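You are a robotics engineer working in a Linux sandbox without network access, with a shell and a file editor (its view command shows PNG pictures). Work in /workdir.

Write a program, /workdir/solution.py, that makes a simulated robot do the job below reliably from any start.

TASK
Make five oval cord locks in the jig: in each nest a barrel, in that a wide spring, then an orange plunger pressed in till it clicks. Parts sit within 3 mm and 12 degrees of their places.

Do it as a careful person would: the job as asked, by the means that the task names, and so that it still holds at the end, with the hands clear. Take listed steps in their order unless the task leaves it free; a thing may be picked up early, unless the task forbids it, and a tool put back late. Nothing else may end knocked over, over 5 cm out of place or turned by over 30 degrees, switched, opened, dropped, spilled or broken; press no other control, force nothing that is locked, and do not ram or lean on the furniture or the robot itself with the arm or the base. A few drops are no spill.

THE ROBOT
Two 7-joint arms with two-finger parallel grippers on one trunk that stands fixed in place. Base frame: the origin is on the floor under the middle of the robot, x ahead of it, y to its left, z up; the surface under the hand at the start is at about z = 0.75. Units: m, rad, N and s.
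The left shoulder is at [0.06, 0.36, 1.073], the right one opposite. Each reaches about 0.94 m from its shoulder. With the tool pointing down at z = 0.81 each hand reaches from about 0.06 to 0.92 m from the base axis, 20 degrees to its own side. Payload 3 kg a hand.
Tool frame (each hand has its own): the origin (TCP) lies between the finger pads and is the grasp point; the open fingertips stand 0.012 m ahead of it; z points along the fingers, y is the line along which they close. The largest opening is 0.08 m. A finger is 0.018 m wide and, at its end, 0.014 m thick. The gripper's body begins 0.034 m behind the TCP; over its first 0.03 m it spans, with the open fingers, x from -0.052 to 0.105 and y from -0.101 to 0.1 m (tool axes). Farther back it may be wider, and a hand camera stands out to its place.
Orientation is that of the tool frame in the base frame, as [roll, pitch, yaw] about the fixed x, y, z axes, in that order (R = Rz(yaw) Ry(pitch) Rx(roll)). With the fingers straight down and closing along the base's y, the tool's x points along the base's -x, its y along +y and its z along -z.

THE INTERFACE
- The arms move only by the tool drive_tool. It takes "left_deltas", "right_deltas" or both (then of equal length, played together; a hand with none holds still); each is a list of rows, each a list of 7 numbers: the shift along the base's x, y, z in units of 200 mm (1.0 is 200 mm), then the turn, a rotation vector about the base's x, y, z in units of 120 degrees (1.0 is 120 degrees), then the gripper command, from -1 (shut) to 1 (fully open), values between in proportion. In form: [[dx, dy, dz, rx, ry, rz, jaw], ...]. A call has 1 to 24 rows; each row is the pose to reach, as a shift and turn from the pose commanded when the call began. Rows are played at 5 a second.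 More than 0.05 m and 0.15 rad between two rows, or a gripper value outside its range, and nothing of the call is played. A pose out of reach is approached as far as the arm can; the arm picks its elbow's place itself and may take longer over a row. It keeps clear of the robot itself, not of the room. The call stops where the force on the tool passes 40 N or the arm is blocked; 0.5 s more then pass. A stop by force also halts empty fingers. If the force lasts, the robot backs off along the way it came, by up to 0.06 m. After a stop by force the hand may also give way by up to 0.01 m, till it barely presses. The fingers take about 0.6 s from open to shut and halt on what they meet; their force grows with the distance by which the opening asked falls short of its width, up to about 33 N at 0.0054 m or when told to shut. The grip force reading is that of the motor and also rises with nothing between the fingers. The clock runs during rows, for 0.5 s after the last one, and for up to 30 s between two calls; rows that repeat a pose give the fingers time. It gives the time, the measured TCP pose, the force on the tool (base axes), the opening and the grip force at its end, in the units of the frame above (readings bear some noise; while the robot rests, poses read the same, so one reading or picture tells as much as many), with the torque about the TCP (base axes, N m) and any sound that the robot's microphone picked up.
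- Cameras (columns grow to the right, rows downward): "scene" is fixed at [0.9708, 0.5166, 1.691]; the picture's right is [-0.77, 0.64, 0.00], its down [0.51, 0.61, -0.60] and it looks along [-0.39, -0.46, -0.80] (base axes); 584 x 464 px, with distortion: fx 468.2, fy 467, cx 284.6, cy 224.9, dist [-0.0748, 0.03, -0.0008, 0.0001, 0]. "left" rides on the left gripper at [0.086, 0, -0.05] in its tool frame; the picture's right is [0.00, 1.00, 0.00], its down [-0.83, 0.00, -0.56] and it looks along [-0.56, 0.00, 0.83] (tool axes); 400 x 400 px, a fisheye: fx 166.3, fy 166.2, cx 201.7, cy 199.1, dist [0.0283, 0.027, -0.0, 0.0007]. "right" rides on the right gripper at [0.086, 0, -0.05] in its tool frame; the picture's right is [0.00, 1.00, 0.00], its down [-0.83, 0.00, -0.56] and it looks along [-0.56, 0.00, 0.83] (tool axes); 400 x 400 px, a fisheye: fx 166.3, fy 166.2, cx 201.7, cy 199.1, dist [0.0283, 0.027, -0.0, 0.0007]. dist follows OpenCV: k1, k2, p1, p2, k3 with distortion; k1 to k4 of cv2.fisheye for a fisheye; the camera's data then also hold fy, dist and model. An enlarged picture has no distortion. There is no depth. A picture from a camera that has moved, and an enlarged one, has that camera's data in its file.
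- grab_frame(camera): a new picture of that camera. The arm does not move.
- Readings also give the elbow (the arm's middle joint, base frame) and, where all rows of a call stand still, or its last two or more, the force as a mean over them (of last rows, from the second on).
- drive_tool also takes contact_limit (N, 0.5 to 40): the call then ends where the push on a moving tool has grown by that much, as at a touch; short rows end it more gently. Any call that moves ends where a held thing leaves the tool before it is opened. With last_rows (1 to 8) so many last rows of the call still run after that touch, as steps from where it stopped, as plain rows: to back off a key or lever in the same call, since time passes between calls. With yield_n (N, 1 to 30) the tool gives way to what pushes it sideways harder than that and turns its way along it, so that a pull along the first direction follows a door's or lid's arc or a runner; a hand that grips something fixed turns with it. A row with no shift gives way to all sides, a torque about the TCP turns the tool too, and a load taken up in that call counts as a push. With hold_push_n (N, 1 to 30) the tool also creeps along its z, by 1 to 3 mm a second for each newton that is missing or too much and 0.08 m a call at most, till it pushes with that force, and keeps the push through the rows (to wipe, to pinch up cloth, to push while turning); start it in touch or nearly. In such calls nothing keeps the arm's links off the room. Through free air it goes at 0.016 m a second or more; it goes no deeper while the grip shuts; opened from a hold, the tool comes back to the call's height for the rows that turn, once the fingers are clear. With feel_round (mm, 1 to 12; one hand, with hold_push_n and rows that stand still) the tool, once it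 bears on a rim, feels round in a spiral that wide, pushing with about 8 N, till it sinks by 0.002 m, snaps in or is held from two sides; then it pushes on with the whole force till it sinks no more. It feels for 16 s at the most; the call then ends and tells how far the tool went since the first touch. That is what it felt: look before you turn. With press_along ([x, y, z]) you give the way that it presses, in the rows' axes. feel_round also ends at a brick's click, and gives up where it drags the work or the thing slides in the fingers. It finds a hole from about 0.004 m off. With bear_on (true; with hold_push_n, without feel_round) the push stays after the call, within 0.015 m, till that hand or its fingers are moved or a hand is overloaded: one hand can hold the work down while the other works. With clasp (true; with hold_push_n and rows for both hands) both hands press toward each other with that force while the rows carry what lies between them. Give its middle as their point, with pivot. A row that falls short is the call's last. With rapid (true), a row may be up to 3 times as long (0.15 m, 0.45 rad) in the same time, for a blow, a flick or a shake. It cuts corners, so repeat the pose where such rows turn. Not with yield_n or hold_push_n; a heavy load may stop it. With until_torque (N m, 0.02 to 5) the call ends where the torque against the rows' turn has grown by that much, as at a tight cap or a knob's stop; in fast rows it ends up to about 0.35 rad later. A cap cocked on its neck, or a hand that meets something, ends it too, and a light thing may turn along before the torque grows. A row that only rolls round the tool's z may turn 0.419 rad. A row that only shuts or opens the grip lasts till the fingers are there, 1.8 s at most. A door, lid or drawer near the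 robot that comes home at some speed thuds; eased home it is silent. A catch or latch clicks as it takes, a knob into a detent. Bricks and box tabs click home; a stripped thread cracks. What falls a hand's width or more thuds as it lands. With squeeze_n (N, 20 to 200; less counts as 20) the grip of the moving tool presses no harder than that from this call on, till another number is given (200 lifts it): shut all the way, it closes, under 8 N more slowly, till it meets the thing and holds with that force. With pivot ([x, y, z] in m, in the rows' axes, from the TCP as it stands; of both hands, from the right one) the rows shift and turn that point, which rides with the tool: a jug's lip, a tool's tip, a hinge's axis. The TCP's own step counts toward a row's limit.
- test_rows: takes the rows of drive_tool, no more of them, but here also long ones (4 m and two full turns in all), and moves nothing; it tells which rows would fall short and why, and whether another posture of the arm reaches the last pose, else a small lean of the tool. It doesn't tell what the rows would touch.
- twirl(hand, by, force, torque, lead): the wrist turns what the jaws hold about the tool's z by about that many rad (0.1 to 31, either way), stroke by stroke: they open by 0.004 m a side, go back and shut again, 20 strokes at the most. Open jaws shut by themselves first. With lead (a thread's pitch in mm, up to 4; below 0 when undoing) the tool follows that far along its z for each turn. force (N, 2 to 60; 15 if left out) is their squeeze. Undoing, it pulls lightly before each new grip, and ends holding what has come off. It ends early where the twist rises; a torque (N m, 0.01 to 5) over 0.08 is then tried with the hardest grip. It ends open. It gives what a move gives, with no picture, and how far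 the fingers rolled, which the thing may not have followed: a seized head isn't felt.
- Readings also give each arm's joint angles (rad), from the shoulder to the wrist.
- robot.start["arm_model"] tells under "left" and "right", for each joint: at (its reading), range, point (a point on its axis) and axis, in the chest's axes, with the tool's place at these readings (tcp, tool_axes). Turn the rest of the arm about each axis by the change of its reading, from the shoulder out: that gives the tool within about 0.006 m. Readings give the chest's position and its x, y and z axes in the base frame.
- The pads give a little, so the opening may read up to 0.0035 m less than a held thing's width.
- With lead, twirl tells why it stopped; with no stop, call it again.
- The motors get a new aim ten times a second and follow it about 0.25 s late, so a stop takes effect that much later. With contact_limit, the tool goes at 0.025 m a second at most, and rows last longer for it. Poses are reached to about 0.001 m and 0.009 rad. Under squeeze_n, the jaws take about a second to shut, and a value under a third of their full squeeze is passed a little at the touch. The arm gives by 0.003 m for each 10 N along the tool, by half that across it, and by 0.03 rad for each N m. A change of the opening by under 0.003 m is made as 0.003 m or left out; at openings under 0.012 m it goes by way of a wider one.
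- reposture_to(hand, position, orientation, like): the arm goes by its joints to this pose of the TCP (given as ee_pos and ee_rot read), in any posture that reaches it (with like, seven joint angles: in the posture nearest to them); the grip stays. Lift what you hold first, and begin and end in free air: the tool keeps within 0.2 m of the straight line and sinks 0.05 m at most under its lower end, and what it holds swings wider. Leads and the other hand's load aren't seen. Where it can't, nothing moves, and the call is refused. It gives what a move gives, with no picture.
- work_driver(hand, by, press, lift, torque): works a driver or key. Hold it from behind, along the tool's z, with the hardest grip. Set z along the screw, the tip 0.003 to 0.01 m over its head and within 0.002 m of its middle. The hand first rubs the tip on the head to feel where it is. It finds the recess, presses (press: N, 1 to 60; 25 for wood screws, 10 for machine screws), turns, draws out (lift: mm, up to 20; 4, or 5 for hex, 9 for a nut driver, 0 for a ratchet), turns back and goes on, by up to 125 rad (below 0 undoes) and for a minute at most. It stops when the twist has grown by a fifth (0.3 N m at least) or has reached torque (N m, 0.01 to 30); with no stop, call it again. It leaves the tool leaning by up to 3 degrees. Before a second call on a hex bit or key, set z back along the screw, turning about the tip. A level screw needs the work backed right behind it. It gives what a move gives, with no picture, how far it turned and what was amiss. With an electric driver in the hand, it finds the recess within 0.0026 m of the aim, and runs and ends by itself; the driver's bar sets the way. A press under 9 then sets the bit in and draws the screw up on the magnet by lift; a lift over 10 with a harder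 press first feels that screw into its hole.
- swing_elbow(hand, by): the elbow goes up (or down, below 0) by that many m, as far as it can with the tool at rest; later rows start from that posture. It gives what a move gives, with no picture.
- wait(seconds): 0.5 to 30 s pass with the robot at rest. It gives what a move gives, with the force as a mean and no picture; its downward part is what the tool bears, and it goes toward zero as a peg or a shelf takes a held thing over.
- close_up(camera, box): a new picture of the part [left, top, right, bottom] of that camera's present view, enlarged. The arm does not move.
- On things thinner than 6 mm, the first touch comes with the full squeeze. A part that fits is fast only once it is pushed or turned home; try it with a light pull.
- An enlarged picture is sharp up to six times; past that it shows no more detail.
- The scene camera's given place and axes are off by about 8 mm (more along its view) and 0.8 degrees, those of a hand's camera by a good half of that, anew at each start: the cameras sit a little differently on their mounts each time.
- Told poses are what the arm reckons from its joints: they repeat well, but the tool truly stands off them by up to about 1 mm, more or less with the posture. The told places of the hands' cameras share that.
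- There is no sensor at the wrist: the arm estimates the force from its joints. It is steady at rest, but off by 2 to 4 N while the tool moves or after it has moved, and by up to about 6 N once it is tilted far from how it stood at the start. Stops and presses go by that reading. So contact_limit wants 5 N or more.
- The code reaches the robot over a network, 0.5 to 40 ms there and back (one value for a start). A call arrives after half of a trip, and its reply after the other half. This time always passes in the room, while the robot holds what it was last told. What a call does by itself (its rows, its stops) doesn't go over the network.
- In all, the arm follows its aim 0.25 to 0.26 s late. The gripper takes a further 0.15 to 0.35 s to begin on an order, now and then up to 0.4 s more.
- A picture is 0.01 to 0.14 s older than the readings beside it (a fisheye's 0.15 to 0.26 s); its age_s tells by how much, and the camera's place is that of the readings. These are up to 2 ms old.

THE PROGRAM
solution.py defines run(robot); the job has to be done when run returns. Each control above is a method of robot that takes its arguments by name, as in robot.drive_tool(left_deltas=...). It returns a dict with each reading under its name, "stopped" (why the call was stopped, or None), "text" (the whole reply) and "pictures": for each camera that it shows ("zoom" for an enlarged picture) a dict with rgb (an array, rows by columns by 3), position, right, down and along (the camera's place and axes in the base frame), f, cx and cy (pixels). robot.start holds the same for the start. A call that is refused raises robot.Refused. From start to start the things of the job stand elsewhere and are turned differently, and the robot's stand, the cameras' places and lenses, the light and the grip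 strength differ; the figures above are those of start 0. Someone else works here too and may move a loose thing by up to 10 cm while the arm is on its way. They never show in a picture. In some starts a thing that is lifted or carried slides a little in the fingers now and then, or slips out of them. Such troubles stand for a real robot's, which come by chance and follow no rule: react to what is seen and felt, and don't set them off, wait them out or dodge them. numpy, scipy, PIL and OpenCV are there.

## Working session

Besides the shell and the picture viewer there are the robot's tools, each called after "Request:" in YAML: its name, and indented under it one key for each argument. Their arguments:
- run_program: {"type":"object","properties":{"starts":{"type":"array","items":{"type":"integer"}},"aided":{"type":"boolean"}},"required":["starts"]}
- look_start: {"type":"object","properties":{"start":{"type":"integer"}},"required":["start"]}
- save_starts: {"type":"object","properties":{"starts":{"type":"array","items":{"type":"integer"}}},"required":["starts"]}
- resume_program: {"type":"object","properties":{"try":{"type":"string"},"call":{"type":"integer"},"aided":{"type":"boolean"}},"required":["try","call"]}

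Start 0 reads:
time_s: 0.0
left_ee_pos: [0.5311, 0.3467, 1.0319]
left_ee_rot: [3.142, 0.0, 3.14]
left_contact_force: [0.0, 0.0, 0.0]
left_wrist_torque: [0.0, 0.0, 0.0]
left_grip_width: 0.0799
left_grip_force: 0.0
left_joint angles: [0.016, -0.18, 0.012, 2.382, 0.003, 0.941, 0.024]
left_elbow: [0.0839, 0.359, 1.3988]
right_ee_pos: [0.5192, -0.1742, 1.044]
right_ee_rot: [3.141, 0.0, -3.141]
right_contact_force: [0.0, 0.0, 0.0]
right_wrist_torque: [0.0, 0.0, 0.0]
right_grip_width: 0.0799
right_grip_force: 0.0
right_joint angles: [0.283, -0.124, 0.099, 2.286, 0.016, 0.979, 0.374]
right_elbow: [0.0981, -0.34, 1.397]
chest position: [0.0001, -0.0, 1.0729]
chest axes: [[1.0, -0.0002, 0.0], [0.0002, 1.0, 0.0], [0.0, 0.0, 1.0]]
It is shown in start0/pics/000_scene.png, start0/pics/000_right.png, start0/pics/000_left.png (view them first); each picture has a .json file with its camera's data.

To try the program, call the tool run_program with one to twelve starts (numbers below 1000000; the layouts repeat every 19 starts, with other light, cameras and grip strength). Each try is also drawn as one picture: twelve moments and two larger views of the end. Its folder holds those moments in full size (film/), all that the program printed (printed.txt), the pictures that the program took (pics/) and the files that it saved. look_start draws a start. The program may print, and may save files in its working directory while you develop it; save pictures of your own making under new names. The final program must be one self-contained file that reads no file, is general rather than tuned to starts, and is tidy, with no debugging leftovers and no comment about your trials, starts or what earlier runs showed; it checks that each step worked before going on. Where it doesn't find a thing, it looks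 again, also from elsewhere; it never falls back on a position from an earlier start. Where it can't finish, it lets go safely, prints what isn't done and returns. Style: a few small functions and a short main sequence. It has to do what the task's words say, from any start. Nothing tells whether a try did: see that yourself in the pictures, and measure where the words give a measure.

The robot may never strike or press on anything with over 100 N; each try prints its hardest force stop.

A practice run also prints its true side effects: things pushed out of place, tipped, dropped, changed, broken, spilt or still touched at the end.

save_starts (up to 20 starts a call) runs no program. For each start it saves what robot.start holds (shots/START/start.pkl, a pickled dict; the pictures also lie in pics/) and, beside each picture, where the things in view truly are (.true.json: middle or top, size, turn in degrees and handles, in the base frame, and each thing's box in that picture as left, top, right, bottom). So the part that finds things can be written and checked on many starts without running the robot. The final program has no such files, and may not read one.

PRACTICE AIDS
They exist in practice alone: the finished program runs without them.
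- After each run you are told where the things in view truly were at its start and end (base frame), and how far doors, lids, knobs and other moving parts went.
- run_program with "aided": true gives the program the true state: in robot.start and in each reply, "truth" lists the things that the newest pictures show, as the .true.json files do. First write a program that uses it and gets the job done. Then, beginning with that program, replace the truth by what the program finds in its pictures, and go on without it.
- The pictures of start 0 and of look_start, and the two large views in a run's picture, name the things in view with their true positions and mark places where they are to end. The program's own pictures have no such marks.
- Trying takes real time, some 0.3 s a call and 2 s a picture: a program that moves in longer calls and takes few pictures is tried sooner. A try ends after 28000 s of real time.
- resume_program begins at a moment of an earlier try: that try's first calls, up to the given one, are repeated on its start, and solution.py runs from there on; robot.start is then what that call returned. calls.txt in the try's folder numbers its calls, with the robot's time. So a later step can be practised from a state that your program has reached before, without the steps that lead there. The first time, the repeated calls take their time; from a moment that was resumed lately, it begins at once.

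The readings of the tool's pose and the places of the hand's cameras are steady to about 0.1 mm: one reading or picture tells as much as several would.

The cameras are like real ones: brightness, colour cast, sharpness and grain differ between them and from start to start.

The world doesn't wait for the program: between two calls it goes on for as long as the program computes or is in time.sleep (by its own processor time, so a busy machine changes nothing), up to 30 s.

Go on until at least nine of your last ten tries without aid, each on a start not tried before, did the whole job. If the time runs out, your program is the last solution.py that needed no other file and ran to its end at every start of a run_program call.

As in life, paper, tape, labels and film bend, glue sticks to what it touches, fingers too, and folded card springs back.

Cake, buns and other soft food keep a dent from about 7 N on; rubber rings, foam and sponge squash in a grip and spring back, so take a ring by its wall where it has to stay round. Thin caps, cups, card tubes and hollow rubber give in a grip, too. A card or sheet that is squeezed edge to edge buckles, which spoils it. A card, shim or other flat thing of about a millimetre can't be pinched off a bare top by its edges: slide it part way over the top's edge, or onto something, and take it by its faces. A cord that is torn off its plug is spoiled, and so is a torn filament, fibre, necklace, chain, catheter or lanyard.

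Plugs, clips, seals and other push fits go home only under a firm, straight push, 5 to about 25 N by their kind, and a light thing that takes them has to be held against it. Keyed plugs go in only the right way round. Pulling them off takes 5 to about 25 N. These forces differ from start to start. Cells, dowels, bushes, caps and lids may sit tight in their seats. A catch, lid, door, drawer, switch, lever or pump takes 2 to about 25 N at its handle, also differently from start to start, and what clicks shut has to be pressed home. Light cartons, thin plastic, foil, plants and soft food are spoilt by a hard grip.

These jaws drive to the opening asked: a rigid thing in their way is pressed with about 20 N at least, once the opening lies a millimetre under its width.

```bash
cd /workdir; ls -laR . | head -50; cat start0/pics/*.json
```

```text
.:
total 16
drwxr-xr-x  4 agent agent 4096 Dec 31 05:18 .
drwxr-xr-x 22 root  root  4096 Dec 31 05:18 ..
drwxr-xr-x  2 agent agent 4096 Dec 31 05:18 pics
drwxr-xr-x  3 agent agent 4096 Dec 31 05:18 start0

./pics:
total 8
drwxr-xr-x 2 agent agent 4096 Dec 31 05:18 .
drwxr-xr-x 4 agent agent 4096 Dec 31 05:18 ..

./start0:
total 12
drwxr-xr-x 3 agent agent 4096 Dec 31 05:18 .
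drwxr-xr-x 4 agent agent 4096 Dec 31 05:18 ..
drwxr-xr-x 2 agent agent 4096 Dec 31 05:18 pics

./start0/pics:
total 1008
drwxr-xr-x 2 agent agent   4096 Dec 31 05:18 .
drwxr-xr-x 3 agent agent   4096 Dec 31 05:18 ..
-rw-r--r-- 1 agent agent    268 Jan  1  1970 000_left.json
-rw-r--r-- 1 agent agent 243101 Jan  1  1970 000_left.png
-rw-r--r-- 1 agent agent    269 Jan  1  1970 000_right.json
-rw-r--r-- 1 agent agent 252549 Jan  1  1970 000_right.png
-rw-r--r-- 1 agent agent    274 Jan  1  1970 000_scene.json
-rw-r--r-- 1 agent agent 508304 Jan  1  1970 000_scene.png
{"position": [0.444, 0.3458, 1.0826], "right": [0.0016, 1.0, -0.0003], "down": [0.8275, -0.0012, 0.5616], "along": [0.5616, -0.0011, -0.8275], "f": 166.3, "cx": 201.7, "cy": 199.1, "fy": 166.2, "dist": [0.0283, 0.027, -0.0, 0.0007], "model": "fisheye", "age_s": 0.213}{"position": [0.4324, -0.1742, 1.0935], "right": [0.0011, 1.0, -0.0004], "down": [0.8274, -0.0006, 0.5618], "along": [0.5618, -0.001, -0.8274], "f": 166.3, "cx": 201.7, "cy": 199.1, "fy": 166.2, "dist": [0.0283, 0.027, -0.0, 0.0007], "model": "fisheye", "age_s": 0.216}{"position": [0.9708, 0.5166, 1.691], "right": [-0.7655, 0.6434, 0.0], "down": [0.5139, 0.6115, -0.6016], "along": [-0.3871, -0.4606, -0.7988], "f": 468.2, "cx": 284.6, "cy": 224.9, "fy": 467.0, "dist": [-0.0748, 0.03, -0.0008, 0.0001, 0], "model": "radial", "age_s": 0.101}
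```

View /workdir/start0/pics/000_scene.png

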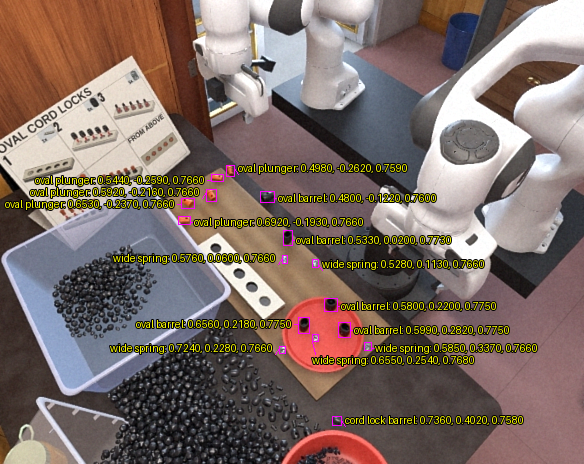

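View /workdir/start0/pics/000_right.png

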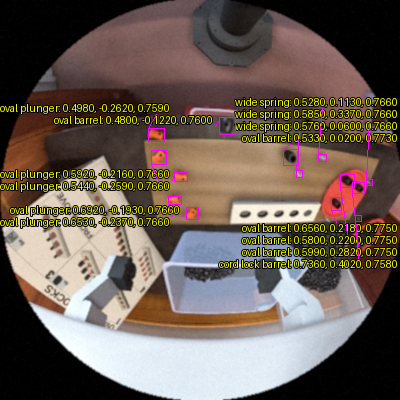

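View /workdir/start0/pics/000_left.png

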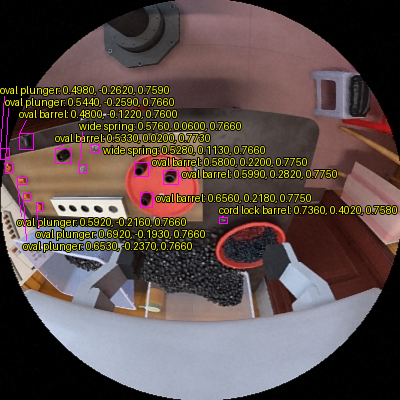

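Request:
save_starts:
  starts: [0,1,2,3,4,5,6,7,8,9,10,11,12,13,14,15,16,17,18]

```text
shots/0: start.pkl, pics/000_scene.true.json, pics/000_right.true.json, pics/000_left.true.json
shots/1: start.pkl, pics/000_scene.true.json, pics/000_right.true.json, pics/000_left.true.json
shots/2: start.pkl, pics/000_scene.true.json, pics/000_right.true.json, pics/000_left.true.json
shots/3: start.pkl, pics/000_scene.true.json, pics/000_right.true.json, pics/000_left.true.json
shots/4: start.pkl, pics/000_scene.true.json, pics/000_right.true.json, pics/000_left.true.json
shots/5: start.pkl, pics/000_scene.true.json, pics/000_right.true.json, pics/000_left.true.json
shots/6: start.pkl, pics/000_scene.true.json, pics/000_right.true.json, pics/000_left.true.json
shots/7: start.pkl, pics/000_scene.true.json, pics/000_right.true.json, pics/000_left.true.json
shots/8: start.pkl, pics/000_scene.true.json, pics/000_right.true.json, pics/000_left.true.json
shots/9: start.pkl, pics/000_scene.true.json, pics/000_right.true.json, pics/000_left.true.json
shots/10: start.pkl, pics/000_scene.true.json, pics/000_right.true.json, pics/000_left.true.json
shots/11: start.pkl, pics/000_scene.true.json, pics/000_right.true.json, pics/000_left.true.json
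shots/12: start.pkl, pics/000_scene.true.json, pics/000_right.true.json, pics/000_left.true.json
shots/13: start.pkl, pics/000_scene.true.json, pics/000_right.true.json, pics/000_left.true.json
shots/14: start.pkl, pics/000_scene.true.json, pics/000_right.true.json, pics/000_left.true.json
shots/15: start.pkl, pics/000_scene.true.json, pics/000_right.true.json, pics/000_left.true.json
shots/16: start.pkl, pics/000_scene.true.json, pics/000_right.true.json, pics/000_left.true.json
shots/17: start.pkl, pics/000_scene.true.json, pics/000_right.true.json, pics/000_left.true.json
shots/18: start.pkl, pics/000_scene.true.json, pics/000_right.true.json, pics/000_left.true.json
```

```bash
cd /workdir; ls -R shots | head -30; cat shots/0/pics/*scene*.true.json; nproc; free -g; python3 -c "import cv2,scipy,numpy;print(cv2.__version__,scipy.__version__,numpy.__version__)"; pip list 2>/dev/null
```

```text
shots:
0
1
10
11
12
13
14
15
16
17
18
2
3
4
5
6
7
8
9

shots/0:
pics
start.pkl

shots/0/pics:
000_left.json
000_left.png
000_left.true.json
000_right.json
{"time_s": 0.0, "things": [{"name": "oval barrel", "centre": [0.656, 0.218, 0.775], "size": [0.026, 0.021, 0.029], "yaw": 25.0, "tilt": 0, "foot_top_z": [0.761, 0.79], "box": [298, 317, 309, 333]}, {"name": "wide spring", "centre": [0.724, 0.228, 0.766], "size": [0.012, 0.011, 0.015], "yaw": -26.0, "tilt": 0, "foot_top_z": [0.759, 0.774], "box": [279, 346, 285, 353]}, {"name": "oval barrel", "centre": [0.533, 0.02, 0.773], "size": [0.026, 0.021, 0.029], "yaw": -158.0, "tilt": 0, "foot_top_z": [0.759, 0.788], "box": [283, 230, 292, 245]}, {"name": "wide spring", "centre": [0.576, 0.06, 0.766], "size": [0.012, 0.011, 0.015], "yaw": 131.0, "tilt": 0, "foot_top_z": [0.759, 0.774], "box": [282, 255, 287, 263]}, {"name": "oval barrel",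 "centre": [0.58, 0.22, 0.775], "size": [0.026, 0.021, 0.029], "yaw": -50.0, "tilt": 0, "foot_top_z": [0.761, 0.79], "box": [324, 298, 337, 311]}, {"name": "wide spring", "centre": [0.585, 0.337, 0.766], "size": [0.012, 0.011, 0.015], "yaw": -128.0, "tilt": 0, "foot_top_z": [0.759, 0.774], "box": [364, 342, 371, 350]}, {"name": "oval barrel", "centre": [0.599, 0.282, 0.775], "size": [0.026, 0.021, 0.029], "yaw": -89.0, "tilt": 0, "foot_top_z": [0.761, 0.79], "box": [338, 322, 350, 337]}, {"name": "wide spring", "centre": [0.655, 0.254, 0.768], "size": [0.012, 0.011, 0.015], "yaw": -150.0, "tilt": 0, "foot_top_z": [0.761, 0.776], "box": [312, 334, 318, 341]}, {"name": "oval barrel", "centre": [0.48, -0.122, 0.76], "size": [0.026, 0.021, 0.029], "yaw": 81.0, "tilt": 92, "foot_top_z": [0.747, 0.774], "box": [260, 191, 274, 202]}, {"name": "wide spring", "centre": [0.528, 0.113, 0.766], "size": [0.012, 0.011, 0.015], "yaw": -102.0, "tilt": 0, "foot_top_z": [0.759, 0.774], "box": [312, 259, 318, 267]}, {"name": "oval plunger", "centre": [0.592, -0.216, 0.766], "size": [0.02, 0.016, 0.028], "yaw": -11.0, "tilt": 85, "foot_top_z": [0.756, 0.777], "box": [206, 189, 216, 201]}, {"name": "oval plunger", "centre": [0.544, -0.259, 0.766], "size": [0.02, 0.016, 0.028], "yaw": 39.0, "tilt": 85, "foot_top_z": [0.756, 0.777], "box": [211, 174, 223, 181]}, {"name": "oval plunger", "centre": [0.692, -0.193, 0.766], "size": [0.02, 0.016, 0.028], "yaw": 57.0, "tilt": 85, "foot_top_z": [0.756, 0.777], "box": [178, 216, 190, 224]}, {"name": "oval plunger", "centre": [0.498, -0.262, 0.759], "size": [0.02, 0.016, 0.028], "yaw": -16.0, "tilt": 84, "foot_top_z": [0.744, 0.773], "box": [226, 165, 234, 176]}, {"name": "oval plunger", "centre": [0.653, -0.237, 0.766], "size": [0.02, 0.016, 0.028], "yaw":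 -164.0, "tilt": 85, "foot_top_z": [0.756, 0.777], "box": [181, 198, 194, 208]}, {"name": "cord lock barrel", "centre": [0.736, 0.402, 0.758], "size": [0.015, 0.016, 0.017], "yaw": -149.0, "tilt": 88, "foot_top_z": [0.748, 0.767], "box": [332, 416, 341, 425]}]}2
               total        used        free      shared  buff/cache   available
Mem:               3           0           3           0           0           3
Swap:              0           0           0
4.12.0 1.16.1 2.3.5
```

```bash
cd /workdir; python3 -c "
from PIL import Image
for j,ss in enumerate([range(0,6),range(6,12),range(12,19)]):
    ims=[Image.open(f'shots/{s}/pics/000_scene.png') for s in ss]
    print([i.size for i in ims])
    W=Image.new('RGB',(600*3,480*((len(ims)+2)//3)))
    for i,im in enumerate(ims): W.paste(im,(600*(i%3),480*(i//3)))
    W.save(f'pics/m{j}.png')
"
```

```text
[(584, 464), (584, 464), (584, 464), (584, 464), (584, 464), (584, 464)]
[(584, 464), (584, 464), (584, 464), (584, 464), (584, 464), (584, 464)]
[(584, 464), (584, 464), (584, 464), (584, 464), (584, 464), (584, 464), (584, 464)]
```

View /workdir/pics/m0.png

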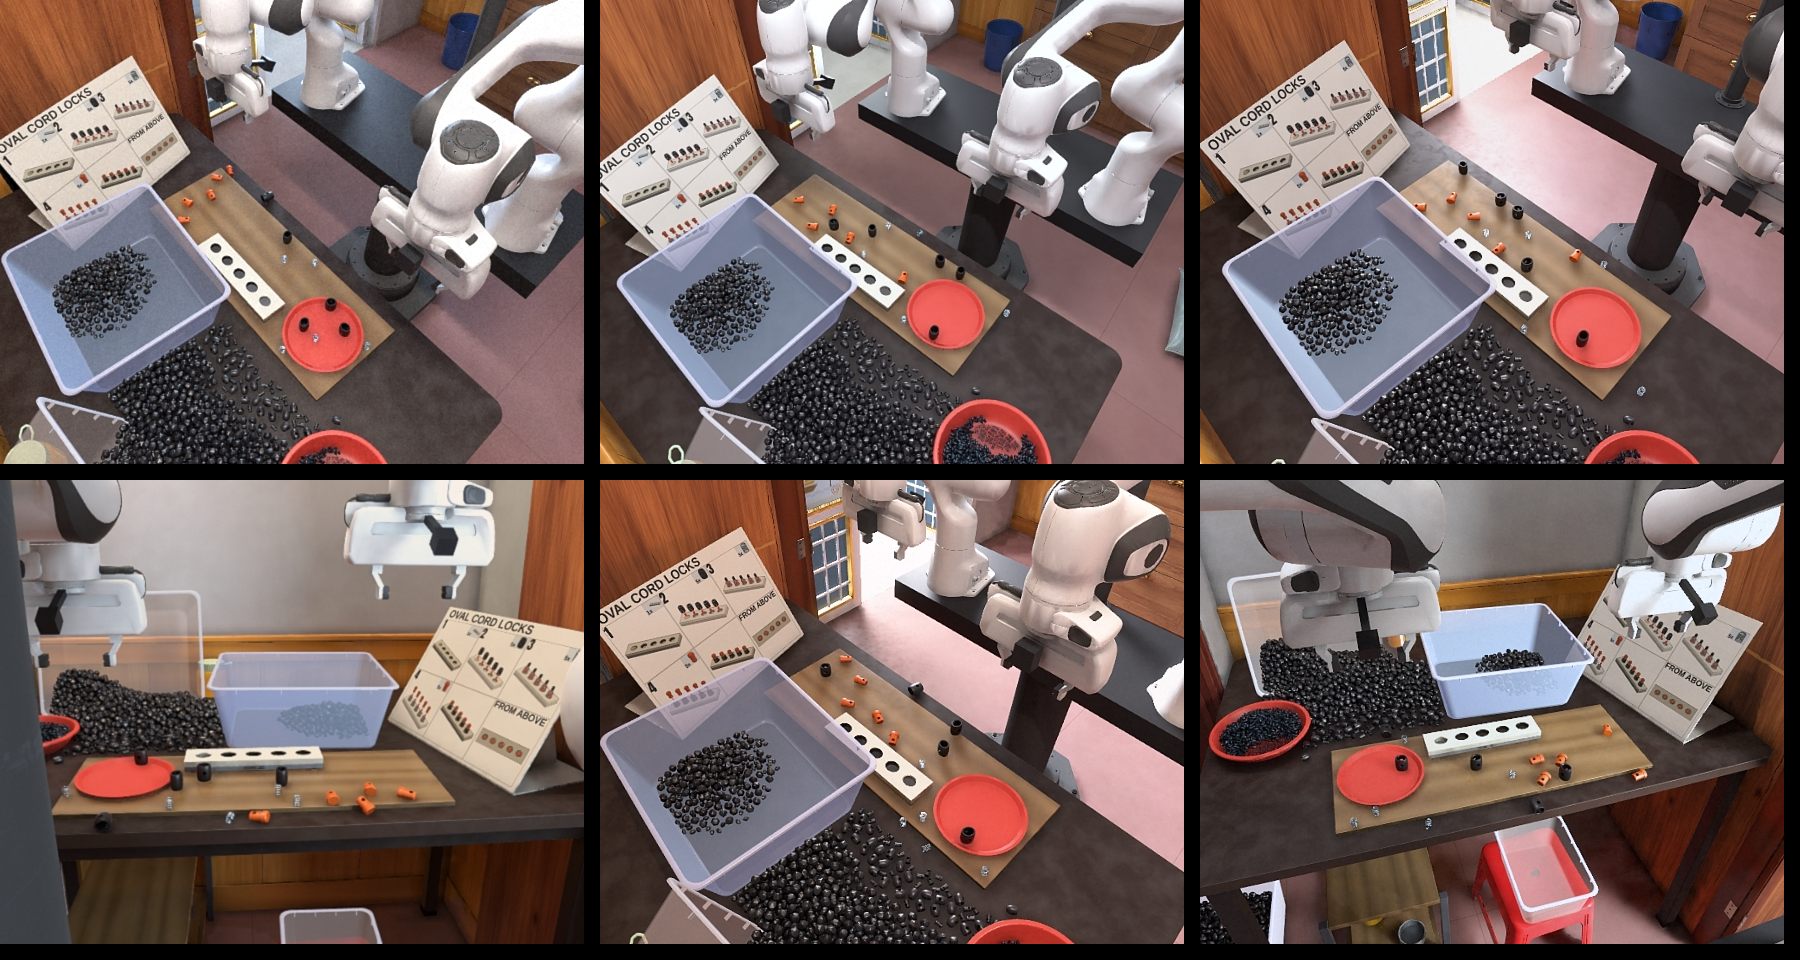

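View /workdir/pics/m1.png

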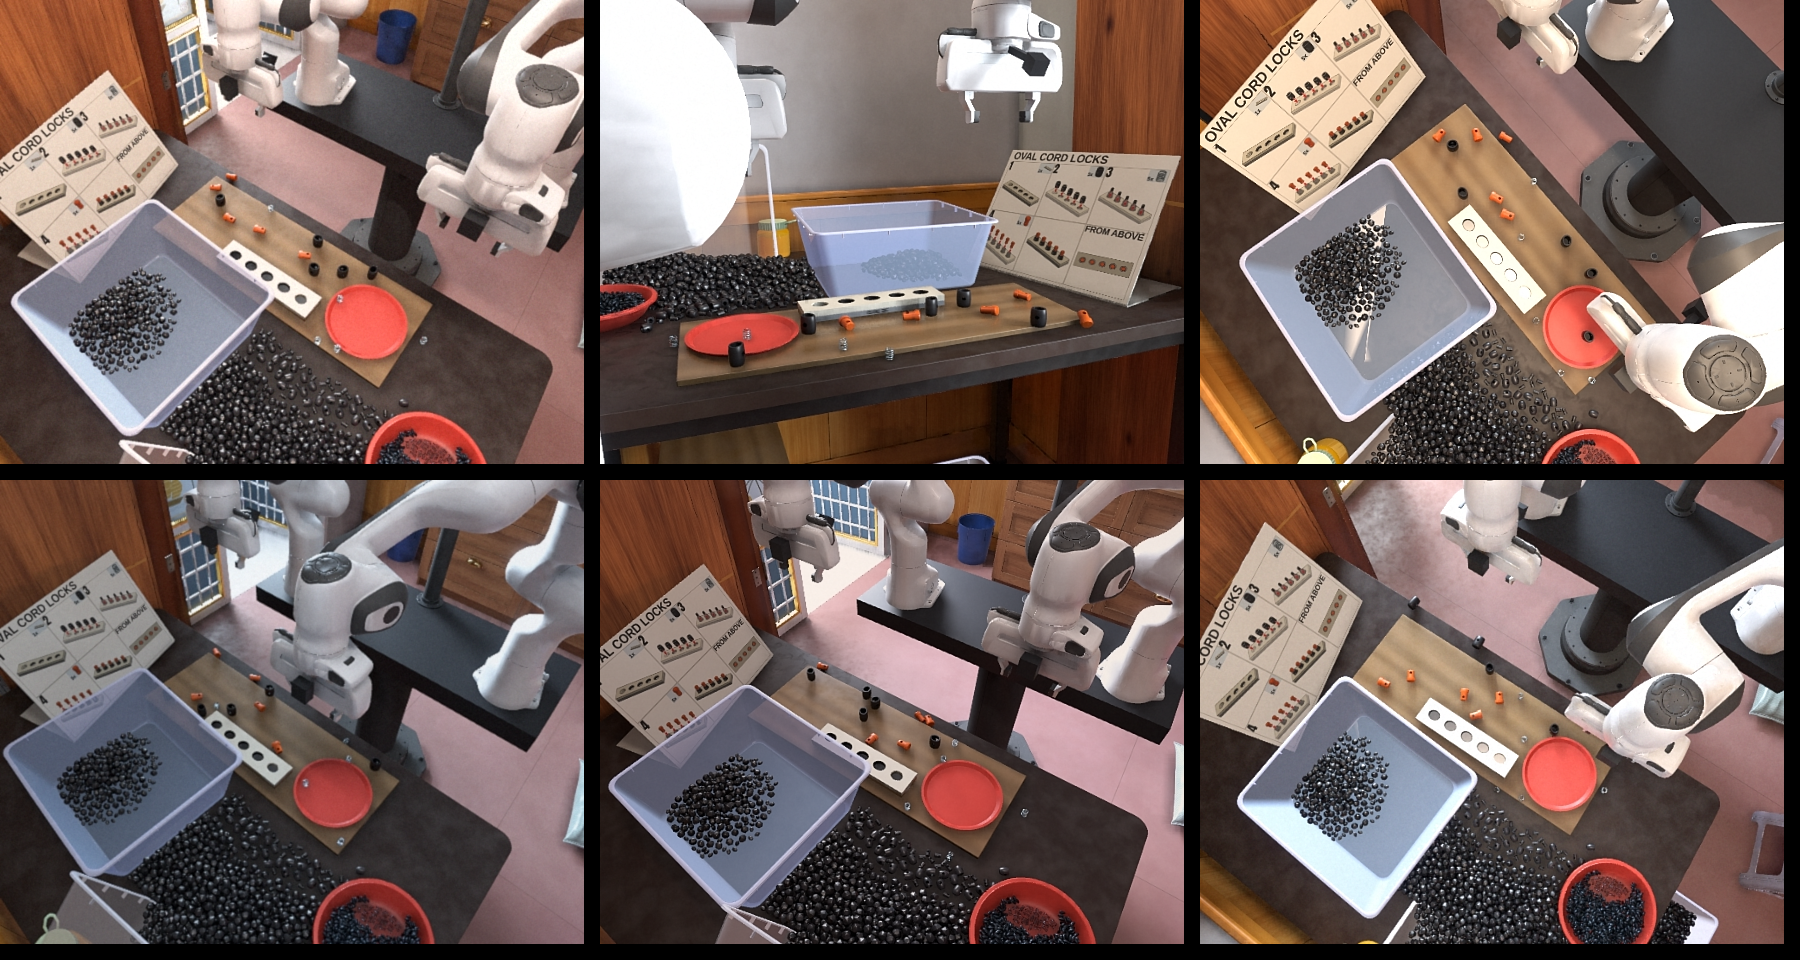

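```bash
cd /workdir; cat > solution.py <<'E'
import numpy as np, pickle
from PIL import Image
from scipy.spatial.transform import Rotation as Rot
class Arm:
    def __init__(s, robot, h):
        s.r=robot; s.h=h
        s.p=np.array(robot.start[h+'_ee_pos']); s.R=Rot.from_euler('xyz',robot.start[h+'_ee_rot']); s.jaw=1.0
    def go(s,p,R=None,jaw=None,**k):
        R=s.R if R is None else R
        if jaw is not None: s.jaw=jaw
        d=np.array(p)-s.p; rv=(R*s.R.inv()).as_rotvec()
        n=int(max(1,np.ceil(np.linalg.norm(d)/0.04),np.ceil(np.linalg.norm(rv)/0.14)))
        rows=[[*(d*i/n/0.2),*(rv*i/n/np.radians(120)),s.jaw] for i in range(1,n+1)]
        o=s.r.drive_tool(**{s.h+'_deltas':rows},**k)
        s.p=np.array(p); s.R=R
        return o
def run(robot):
    print(robot.start.get('truth'))
    o=robot.close_up(camera='scene',box=[385,120,584,320])
    print(o['text']); print(o.keys()); print({k:v for k,v in o['pictures']['zoom'].items() if k!='rgb'}, o['pictures']['zoom']['rgb'].shape)
    a=Arm(robot,'right')
    D=Rot.from_euler('xyz',[np.pi,0,np.pi])
    o=a.go([0.66,-0.25,0.98],Rot.from_euler('z',-1.1)*Rot.from_euler('y',-0.35)*D)
    print(o['text']); print(o.keys(), o['pictures'].keys())
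    o=robot.grab_frame(camera='right')
    print(o['text'])
    o=robot.close_up(camera='right',box=[80,60,320,300])
    print({k:v for k,v in o['pictures']['zoom'].items() if k!='rgb'}, o['pictures']['zoom']['rgb'].shape)
    for b in ([100,100,200,200],[200,100,300,200],[100,180,200,280],[200,180,300,280]):
        o=robot.close_up(camera='right',box=b)
        print({k:v for k,v in o['pictures']['zoom'].items() if k!='rgb'}, o['pictures']['zoom']['rgb'].shape)
    for p in ([0.62,-0.25,0.83],[0.65,-0.11,0.83],[0.73,-0.07,0.83]):
        o=a.go(p,D)
        o=robot.grab_frame(camera='right')
        print(o.get('truth'))
        o=robot.close_up(camera='right',box=[100,60,300,260])
E
```

```text
(no output)
```

Request:
run_program:
  starts: [3]
  aided: true

```text
start 3: the program ran to its end; ended at 7 s after 17 calls; force stops 0; side effects: none; picture: runs/002_start3/film.png
truly, at the start (base frame, m): oval barrel middle [0.531, 0.161, 0.76], turned -83.0 degrees; wide spring middle [0.574, 0.067, 0.766], turned 108.0 degrees; oval barrel middle [0.749, 0.138, 0.775], turned -102.0 degrees; wide spring middle [0.539, -0.027, 0.756], turned -101.0 degrees; oval barrel middle [0.674, 0.018, 0.773], turned -82.0 degrees; wide spring middle [0.625, 0.241, 0.766], turned 85.0 degrees; oval barrel middle [0.647, -0.115, 0.773], turned 174.0 degrees; wide spring middle [0.609, -0.106, 0.766], turned -132.0 degrees; oval barrel middle [0.642, 0.062, 0.773], turned 167.0 degrees; wide spring middle [0.569, -0.133, 0.766], turned -27.0 degrees; oval plunger middle [0.578, -0.314, 0.766], turned 145.0 degrees; oval plunger middle [0.603, -0.257, 0.766], turned -97.0 degrees; oval plunger middle [0.575, -0.19, 0.766], turned -90.0 degrees; oval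 plunger middle [0.553, -0.239, 0.763], turned -63.0 degrees; oval plunger middle [0.538, -0.072, 0.757], turned 161.0 degrees; cord lock barrel middle [0.786, 0.302, 0.758], turned -149.0 degrees
truly, at the end (base frame, m): oval barrel middle [0.531, 0.161, 0.76], turned -83.0 degrees; wide spring middle [0.574, 0.067, 0.766], turned 108.0 degrees; oval barrel middle [0.749, 0.138, 0.775], turned -102.0 degrees; wide spring middle [0.539, -0.027, 0.756], turned -101.0 degrees; oval barrel middle [0.674, 0.018, 0.773], turned -82.0 degrees; wide spring middle [0.625, 0.241, 0.766], turned 85.0 degrees; oval barrel middle [0.647, -0.115, 0.773], turned 174.0 degrees; wide spring middle [0.609, -0.106, 0.766], turned -132.0 degrees; oval barrel middle [0.642, 0.062, 0.773], turned 167.0 degrees; wide spring middle [0.569, -0.133, 0.766], turned -27.0 degrees; oval plunger middle [0.578, -0.314, 0.766], turned 145.0 degrees; oval plunger middle [0.603, -0.257, 0.766], turned -97.0 degrees; oval plunger middle [0.575, -0.19, 0.766], turned -90.0 degrees; oval plunger middle [0.553, -0.239, 0.763], turned -63.0 degrees; oval plunger middle [0.538, -0.072, 0.757], turned 161.0 degrees; nest jig middle [0.735, -0.07, 0.77], turned -90.0 degrees
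lt': 85, 'foot_top_z': [0.747, 0.768]}, {'name': 'cord lock board', 'centre': [0.675, -0.07, 0.759], 'size': [0.64, 0.23, 0.018], 'yaw': -90.0, 'tilt': 0, 'foot_top_z': [0.75, 0.767]}]
[{'name': 'oval barrel', 'centre': [0.531, 0.161, 0.76], 'size': [0.026, 0.021, 0.029], 'yaw': -83.0, 'tilt': 87, 'foot_top_z': [0.747, 0.774]}, {'name': 'wide spring', 'centre': [0.574, 0.067, 0.766], 'size': [0.012, 0.011, 0.015], 'yaw': 108.0, 'tilt': 0, 'foot_top_z': [0.759, 0.774]}, {'name': 'oval barrel', 'centre': [0.749, 0.138, 0.775], 'size': [0.026, 0.021, 0.029], 'yaw': -102.0, 'tilt': 0, 'foot_top_z': [0.761, 0.79]}, {'name': 'wide spring', 'centre': [0.539, -0.027, 0.756], 'size': [0.012, 0.011, 0.015], 'yaw': -101.0, 'tilt': 90, 'foot_top_z': [0.748, 0.763]}, {'name': 'oval barrel', 'centre': [0.674, 0.018, 0.773], 'size': [0.026, 0.021, 0.029], 'yaw': -82.0, 'tilt': 0, 'foot_top_z': [0.759, 0.788]}, {'name': 'wide spring', 'centre': [0.625, 0.241, 0.766], 'size': [0.012, 0.011, 0.015], 'yaw': 85.0, 'tilt': 0, 'foot_top_z': [0.759, 0.774]}, {'name': 'oval barrel', 'centre': [0.647, -0.115, 0.773], 'size': [0.026, 0.021, 0.029], 'yaw': 174.0, 'tilt': 0, 'foot_top_z': [0.759, 0.788]}, {'name': 'wide spring', 'centre': [0.609, -0.106, 0.766], 'size': [0.012, 0.011, 0.015], 'yaw': -132.0, 'tilt': 0, 'foot_top_z': [0.759, 0.774]}, {'name': 'oval barrel', 'centre': [0.642, 0.062, 0.773], 'size': [0.026, 0.021, 0.029], 'yaw': 167.0, 'tilt': 0, 'foot_top_z': [0.759, 0.788]}, {'name': 'wide spring', 'centre': [0.569, -0.133, 0.766], 'size': [0.012, 0.011, 0.015], 'yaw': -27.0, 'tilt': 0, 'foot_top_z': [0.759, 0.774]}, {'name': 'oval plunger', 'centre': [0.578, -0.314, 0.766], 'size': [0.02, 0.016, 0.028], 'yaw': 145.0, 'tilt': 85, 'foot_top_z': [0.756, 0.777]}, {'name': 'oval plunger',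 'centre': [0.603, -0.257, 0.766], 'size': [0.02, 0.016, 0.028], 'yaw': -97.0, 'tilt': 85, 'foot_top_z': [0.756, 0.777]}, {'name': 'oval plunger', 'centre': [0.575, -0.19, 0.766], 'size': [0.02, 0.016, 0.028], 'yaw': -90.0, 'tilt': 85, 'foot_top_z': [0.756, 0.777]}, {'name': 'oval plunger', 'centre': [0.553, -0.239, 0.763], 'size': [0.02, 0.016, 0.028], 'yaw': -63.0, 'tilt': 114, 'foot_top_z': [0.748, 0.777]}, {'name': 'oval plunger', 'centre': [0.538, -0.072, 0.757], 'size': [0.02, 0.016, 0.028], 'yaw': 161.0, 'tilt': 85, 'foot_top_z': [0.747, 0.768]}, {'name': 'nest jig', 'centre': [0.735, -0.07, 0.77], 'size': [0.25, 0.06, 0.022], 'yaw': -90.0, 'tilt': 0, 'foot_top_z': [0.759, 0.781]}]
```

```bash
cd /workdir/runs/002_start3; ls . pics film; cut -c1-700 printed.txt; cat calls.txt | cut -c1-200
```

```text
.:
calls.txt
film
film.png
pics
printed.txt
solution.py

film:
00_0s.png
01_0s.png
02_0s.png
03_6s.png
04_6s.png
05_6s.png
06_6s.png
07_6s.png
08_6s.png
09_7s.png
10_7s.png
11_7s.png

pics:
000_left.json
000_left.png
000_right.json
000_right.png
000_scene.json
000_scene.png
001_zoom.json
001_zoom.png
003_right.json
003_right.png
004_zoom.json
004_zoom.png
005_zoom.json
005_zoom.png
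006_zoom.json
006_zoom.png
007_zoom.json
007_zoom.png
008_zoom.json
008_zoom.png
010_right.json
010_right.png
011_zoom.json
011_zoom.png
014_right.json
014_right.png
015_zoom.json
015_zoom.png
017_right.json
017_right.png
018_zoom.json
018_zoom.png
[{'name': 'oval barrel', 'centre': [0.531, 0.161, 0.76], 'size': [0.026, 0.021, 0.029], 'yaw': -83.0, 'tilt': 87, 'foot_top_z': [0.747, 0.774]}, {'name': 'wide spring', 'centre': [0.574, 0.067, 0.766], 'size': [0.012, 0.011, 0.015], 'yaw': 108.0, 'tilt': 0, 'foot_top_z': [0.759, 0.774]}, {'name': 'oval barrel', 'centre': [0.749, 0.138, 0.775], 'size': [0.026, 0.021, 0.029], 'yaw': -102.0, 'tilt': 0, 'foot_top_z': [0.761, 0.79]}, {'name': 'wide spring', 'centre': [0.539, -0.027, 0.756], 'size': [0.012, 0.011, 0.015], 'yaw': -101.0, 'tilt': 90, 'foot_top_z': [0.748, 0.763]}, {'name': 'oval barrel', 'centre': [0.674, 0.018, 0.773], 'size': [0.026, 0.021, 0.029], 'yaw': -82.0, 'tilt': 0, 'foot_t
2.25 times; it has an f, cx and cy of its own
dict_keys(['stopped', 'text', '2.25 times; it has an f, cx and cy of its own', 'truth', 'pictures'])
{'position': array([-0.1956, -0.0424,  1.1694]), 'right': array([-0.0922, -0.9957,  0.    ]), 'down': array([-0.2853,  0.0264, -0.9581]), 'along': array([ 0.954 , -0.0883, -0.2865]), 'f': 1241.6, 'cx': -129.7, 'cy': 241.8, 'age_s': 0.091} (462, 584, 3)
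time_s: 2.4
left_ee_pos: [0.5606, 0.1822, 1.0029]
left_ee_rot: [3.142, 0.002, 3.142]
left_contact_force: [-0.4, -0.3, -0.1]
left_wrist_torque: [-0.02, 0.01, -0.04]
left_grip_width: 0.0799
left_grip_force: 0.1
left_joint angles: [0.248, 0.031, 0.094, 2.218, -0.005, 0.892, 0.344]
left_elbow: [0.1469, 0.33, 1.386]
right_ee_pos: [0.6597, -0.2495, 0.9804]
right_ee_rot: [3.138, 0.351, 2.035]
right_contact_force: [0.2, 0.6, 1.9]
right_wrist_torque: [-0.07, 0.17, -0.12]
right_grip_width: 0.0799
right_grip_force: 0.0
right_joint angles: [0.127, 0.26, 0.134, 1.998, -0.501, 0.871, 1.686]
right_elbow: [0.2181, -0.329, 1.3571]
right joints allow a turn about the tool's z of: [0.349, -5.411]
chest position: [-0.0001, -0.0001, 1.0731]
chest axes: [[1.0, 0.0, 0.0002], [0.0, 1.0, 0.0001], [-0.0002, -0.0001, 1.0]]
dict_keys(['stopped', 'text', 'time_s', 'left_ee_pos', 'left_ee_rot', 'left_contact_force', 'left_wrist_torque', 'left_grip_width', 'left_grip_force', 'left_joint angles', 'left_elbow', 'right_ee_pos', 'right_ee_rot', 'right_contact_force', 'right_wrist_torque', 'right_grip_width', 'right_grip_force', 'right_joint angles', 'right_elbow', "right joints allow a turn about the tool's z of", 'chest position', 'chest axes', 'truth', 'pictures']) dict_keys([])
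taken
{'position': array([ 0.6165, -0.1613,  0.9974]), 'right': array([0.8937, 0.4487, 0.0023]), 'down': array([ 0.2594, -0.5209,  0.8133]), 'along': array([ 0.3661, -0.7262, -0.5819]), 'f': 179.9, 'cx': 203.9, 'cy': 242.2, 'age_s': 0.237} (400, 400, 3)
{'position': array([ 0.6165, -0.1613,  0.9973]), 'right': array([0.8935, 0.449 , 0.0022]), 'down': array([ 0.2597, -0.5209,  0.8132]), 'along': array([ 0.3663, -0.726 , -0.582 ]), 'f': 520.4, 'cx': 405.1, 'cy': 395.8, 'age_s': 0.224} (400, 400, 3)
{'position': array([ 0.6165, -0.1613,  0.9972]), 'right': array([0.8933, 0.4493, 0.002 ]), 'down': array([ 0.2601, -0.5208,  0.8131]), 'along': array([ 0.3664, -0.7259, -0.5821]), 'f': 527.2, 'cx': 6.2, 'cy': 396.6, 'age_s': 0.244} (400, 400, 3)
{'position': array([ 0.6165, -0.1613,  0.9971]), 'right': array([0.8932, 0.4495, 0.0018]), 'down': array([ 0.2604, -0.5208,  0.8131]), 'along': array([ 0.3664, -0.7258, -0.5822]), 'f': 543.1, 'cx': 405.2, 'cy': 73.7, 'age_s': 0.23} (400, 400, 3)
{'position': array([ 0.6165, -0.1613,  0.997 ]), 'right': array([0.8932, 0.4496, 0.0017]), 'down': array([ 0.2606, -0.5207,  0.813 ]), 'along': array([ 0.3664, -0.7257, -0.5823]), 'f': 550.6, 'cx': 5.7, 'cy': 73.1, 'age_s': 0.24} (400, 400, 3)
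[{'name': 'oval barrel', 'centre': [0.531, 0.161, 0.76], 'size': [0.026, 0.021, 0.029], 'yaw': -83.0, 'tilt': 87, 'foot_top_z': [0.747, 0.774]}, {'name': 'wide spring', 'centre': [0.574, 0.067, 0.766], 'size': [0.012, 0.011, 0.015], 'yaw': 108.0, 'tilt': 0, 'foot_top_z': [0.759, 0.774]}, {'name': 'oval barrel', 'centre': [0.749, 0.138, 0.775], 'size': [0.026, 0.021, 0.029], 'yaw': -102.0, 'tilt': 0, 'foot_top_z': [0.761, 0.79]}, {'name': 'wide spring', 'centre': [0.539, -0.027, 0.756], 'size': [0.012, 0.011, 0.015], 'yaw': -101.0, 'tilt': 90, 'foot_top_z': [0.748, 0.763]}, {'name': 'oval barrel', 'centre': [0.674, 0.018, 0.773], 'size': [0.026, 0.021, 0.029], 'yaw': -82.0, 'tilt': 0, 'foot_t
[{'name': 'oval barrel', 'centre': [0.531, 0.161, 0.76], 'size': [0.026, 0.021, 0.029], 'yaw': -83.0, 'tilt': 87, 'foot_top_z': [0.747, 0.774]}, {'name': 'wide spring', 'centre': [0.574, 0.067, 0.766], 'size': [0.012, 0.011, 0.015], 'yaw': 108.0, 'tilt': 0, 'foot_top_z': [0.759, 0.774]}, {'name': 'oval barrel', 'centre': [0.749, 0.138, 0.775], 'size': [0.026, 0.021, 0.029], 'yaw': -102.0, 'tilt': 0, 'foot_top_z': [0.761, 0.79]}, {'name': 'wide spring', 'centre': [0.539, -0.027, 0.756], 'size': [0.012, 0.011, 0.015], 'yaw': -101.0, 'tilt': 90, 'foot_top_z': [0.748, 0.763]}, {'name': 'oval barrel', 'centre': [0.674, 0.018, 0.773], 'size': [0.026, 0.021, 0.029], 'yaw': -82.0, 'tilt': 0, 'foot_t
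[{'name': 'oval barrel', 'centre': [0.531, 0.161, 0.76], 'size': [0.026, 0.021, 0.029], 'yaw': -83.0, 'tilt': 87, 'foot_top_z': [0.747, 0.774]}, {'name': 'wide spring', 'centre': [0.574, 0.067, 0.766], 'size': [0.012, 0.011, 0.015], 'yaw': 108.0, 'tilt': 0, 'foot_top_z': [0.759, 0.774]}, {'name': 'oval barrel', 'centre': [0.749, 0.138, 0.775], 'size': [0.026, 0.021, 0.029], 'yaw': -102.0, 'tilt': 0, 'foot_top_z': [0.761, 0.79]}, {'name': 'wide spring', 'centre': [0.539, -0.027, 0.756], 'size': [0.012, 0.011, 0.015], 'yaw': -101.0, 'tilt': 90, 'foot_top_z': [0.748, 0.763]}, {'name': 'oval barrel', 'centre': [0.674, 0.018, 0.773], 'size': [0.026, 0.021, 0.029], 'yaw': -82.0, 'tilt': 0, 'foot_t
1 0.0 s close_up
2 2.4 s drive_tool
3 2.4 s grab_frame
4 2.4 s close_up
5 2.4 s close_up
6 2.4 s close_up
7 2.4 s close_up
8 2.4 s close_up
9 4.8 s drive_tool
10 4.8 s grab_frame
11 4.8 s close_up
12 6.1 s drive_tool
13 6.1 s grab_frame
14 6.1 s close_up
15 7.3 s drive_tool
16 7.3 s grab_frame
17 7.3 s close_up
```

View /workdir/runs/002_start3/film.png

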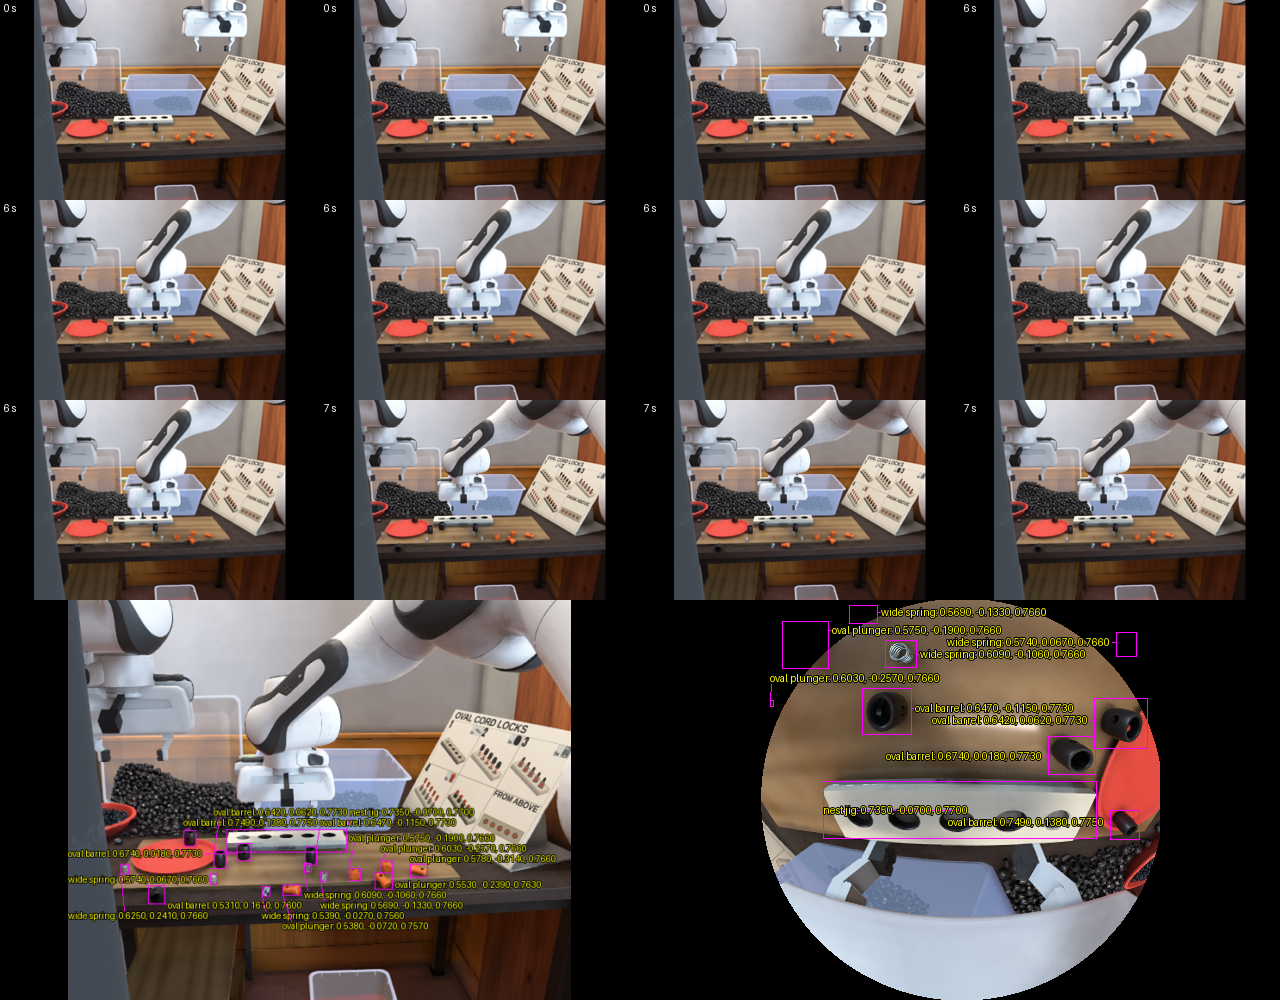

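```bash
cd /workdir; cat > mont.py <<'E'
import sys
from PIL import Image
def mont(files,out,cols=3,scale=1.0):
    ims=[Image.open(f).convert('RGB') for f in files]
    ims=[i.resize((int(i.width*scale),int(i.height*scale)),Image.LANCZOS) for i in ims]
    w=max(i.width for i in ims);h=max(i.height for i in ims)
    W=Image.new('RGB',(w*min(cols,len(ims)),h*((len(ims)+cols-1)//cols)))
    for i,im in enumerate(ims): W.paste(im,(w*(i%cols),h*(i//cols)))
    W.save(out)
if __name__=='__main__':
    mont(sys.argv[4:],sys.argv[1],int(sys.argv[2]),float(sys.argv[3]))
E
P=runs/002_start3/pics; python3 mont.py pics/a.png 1 1.6 $P/001_zoom.png;  python3 mont.py pics/b.png 3 1.3 $P/{004,005,006,011,015,018}_zoom.png
```

```text
(no output)
```

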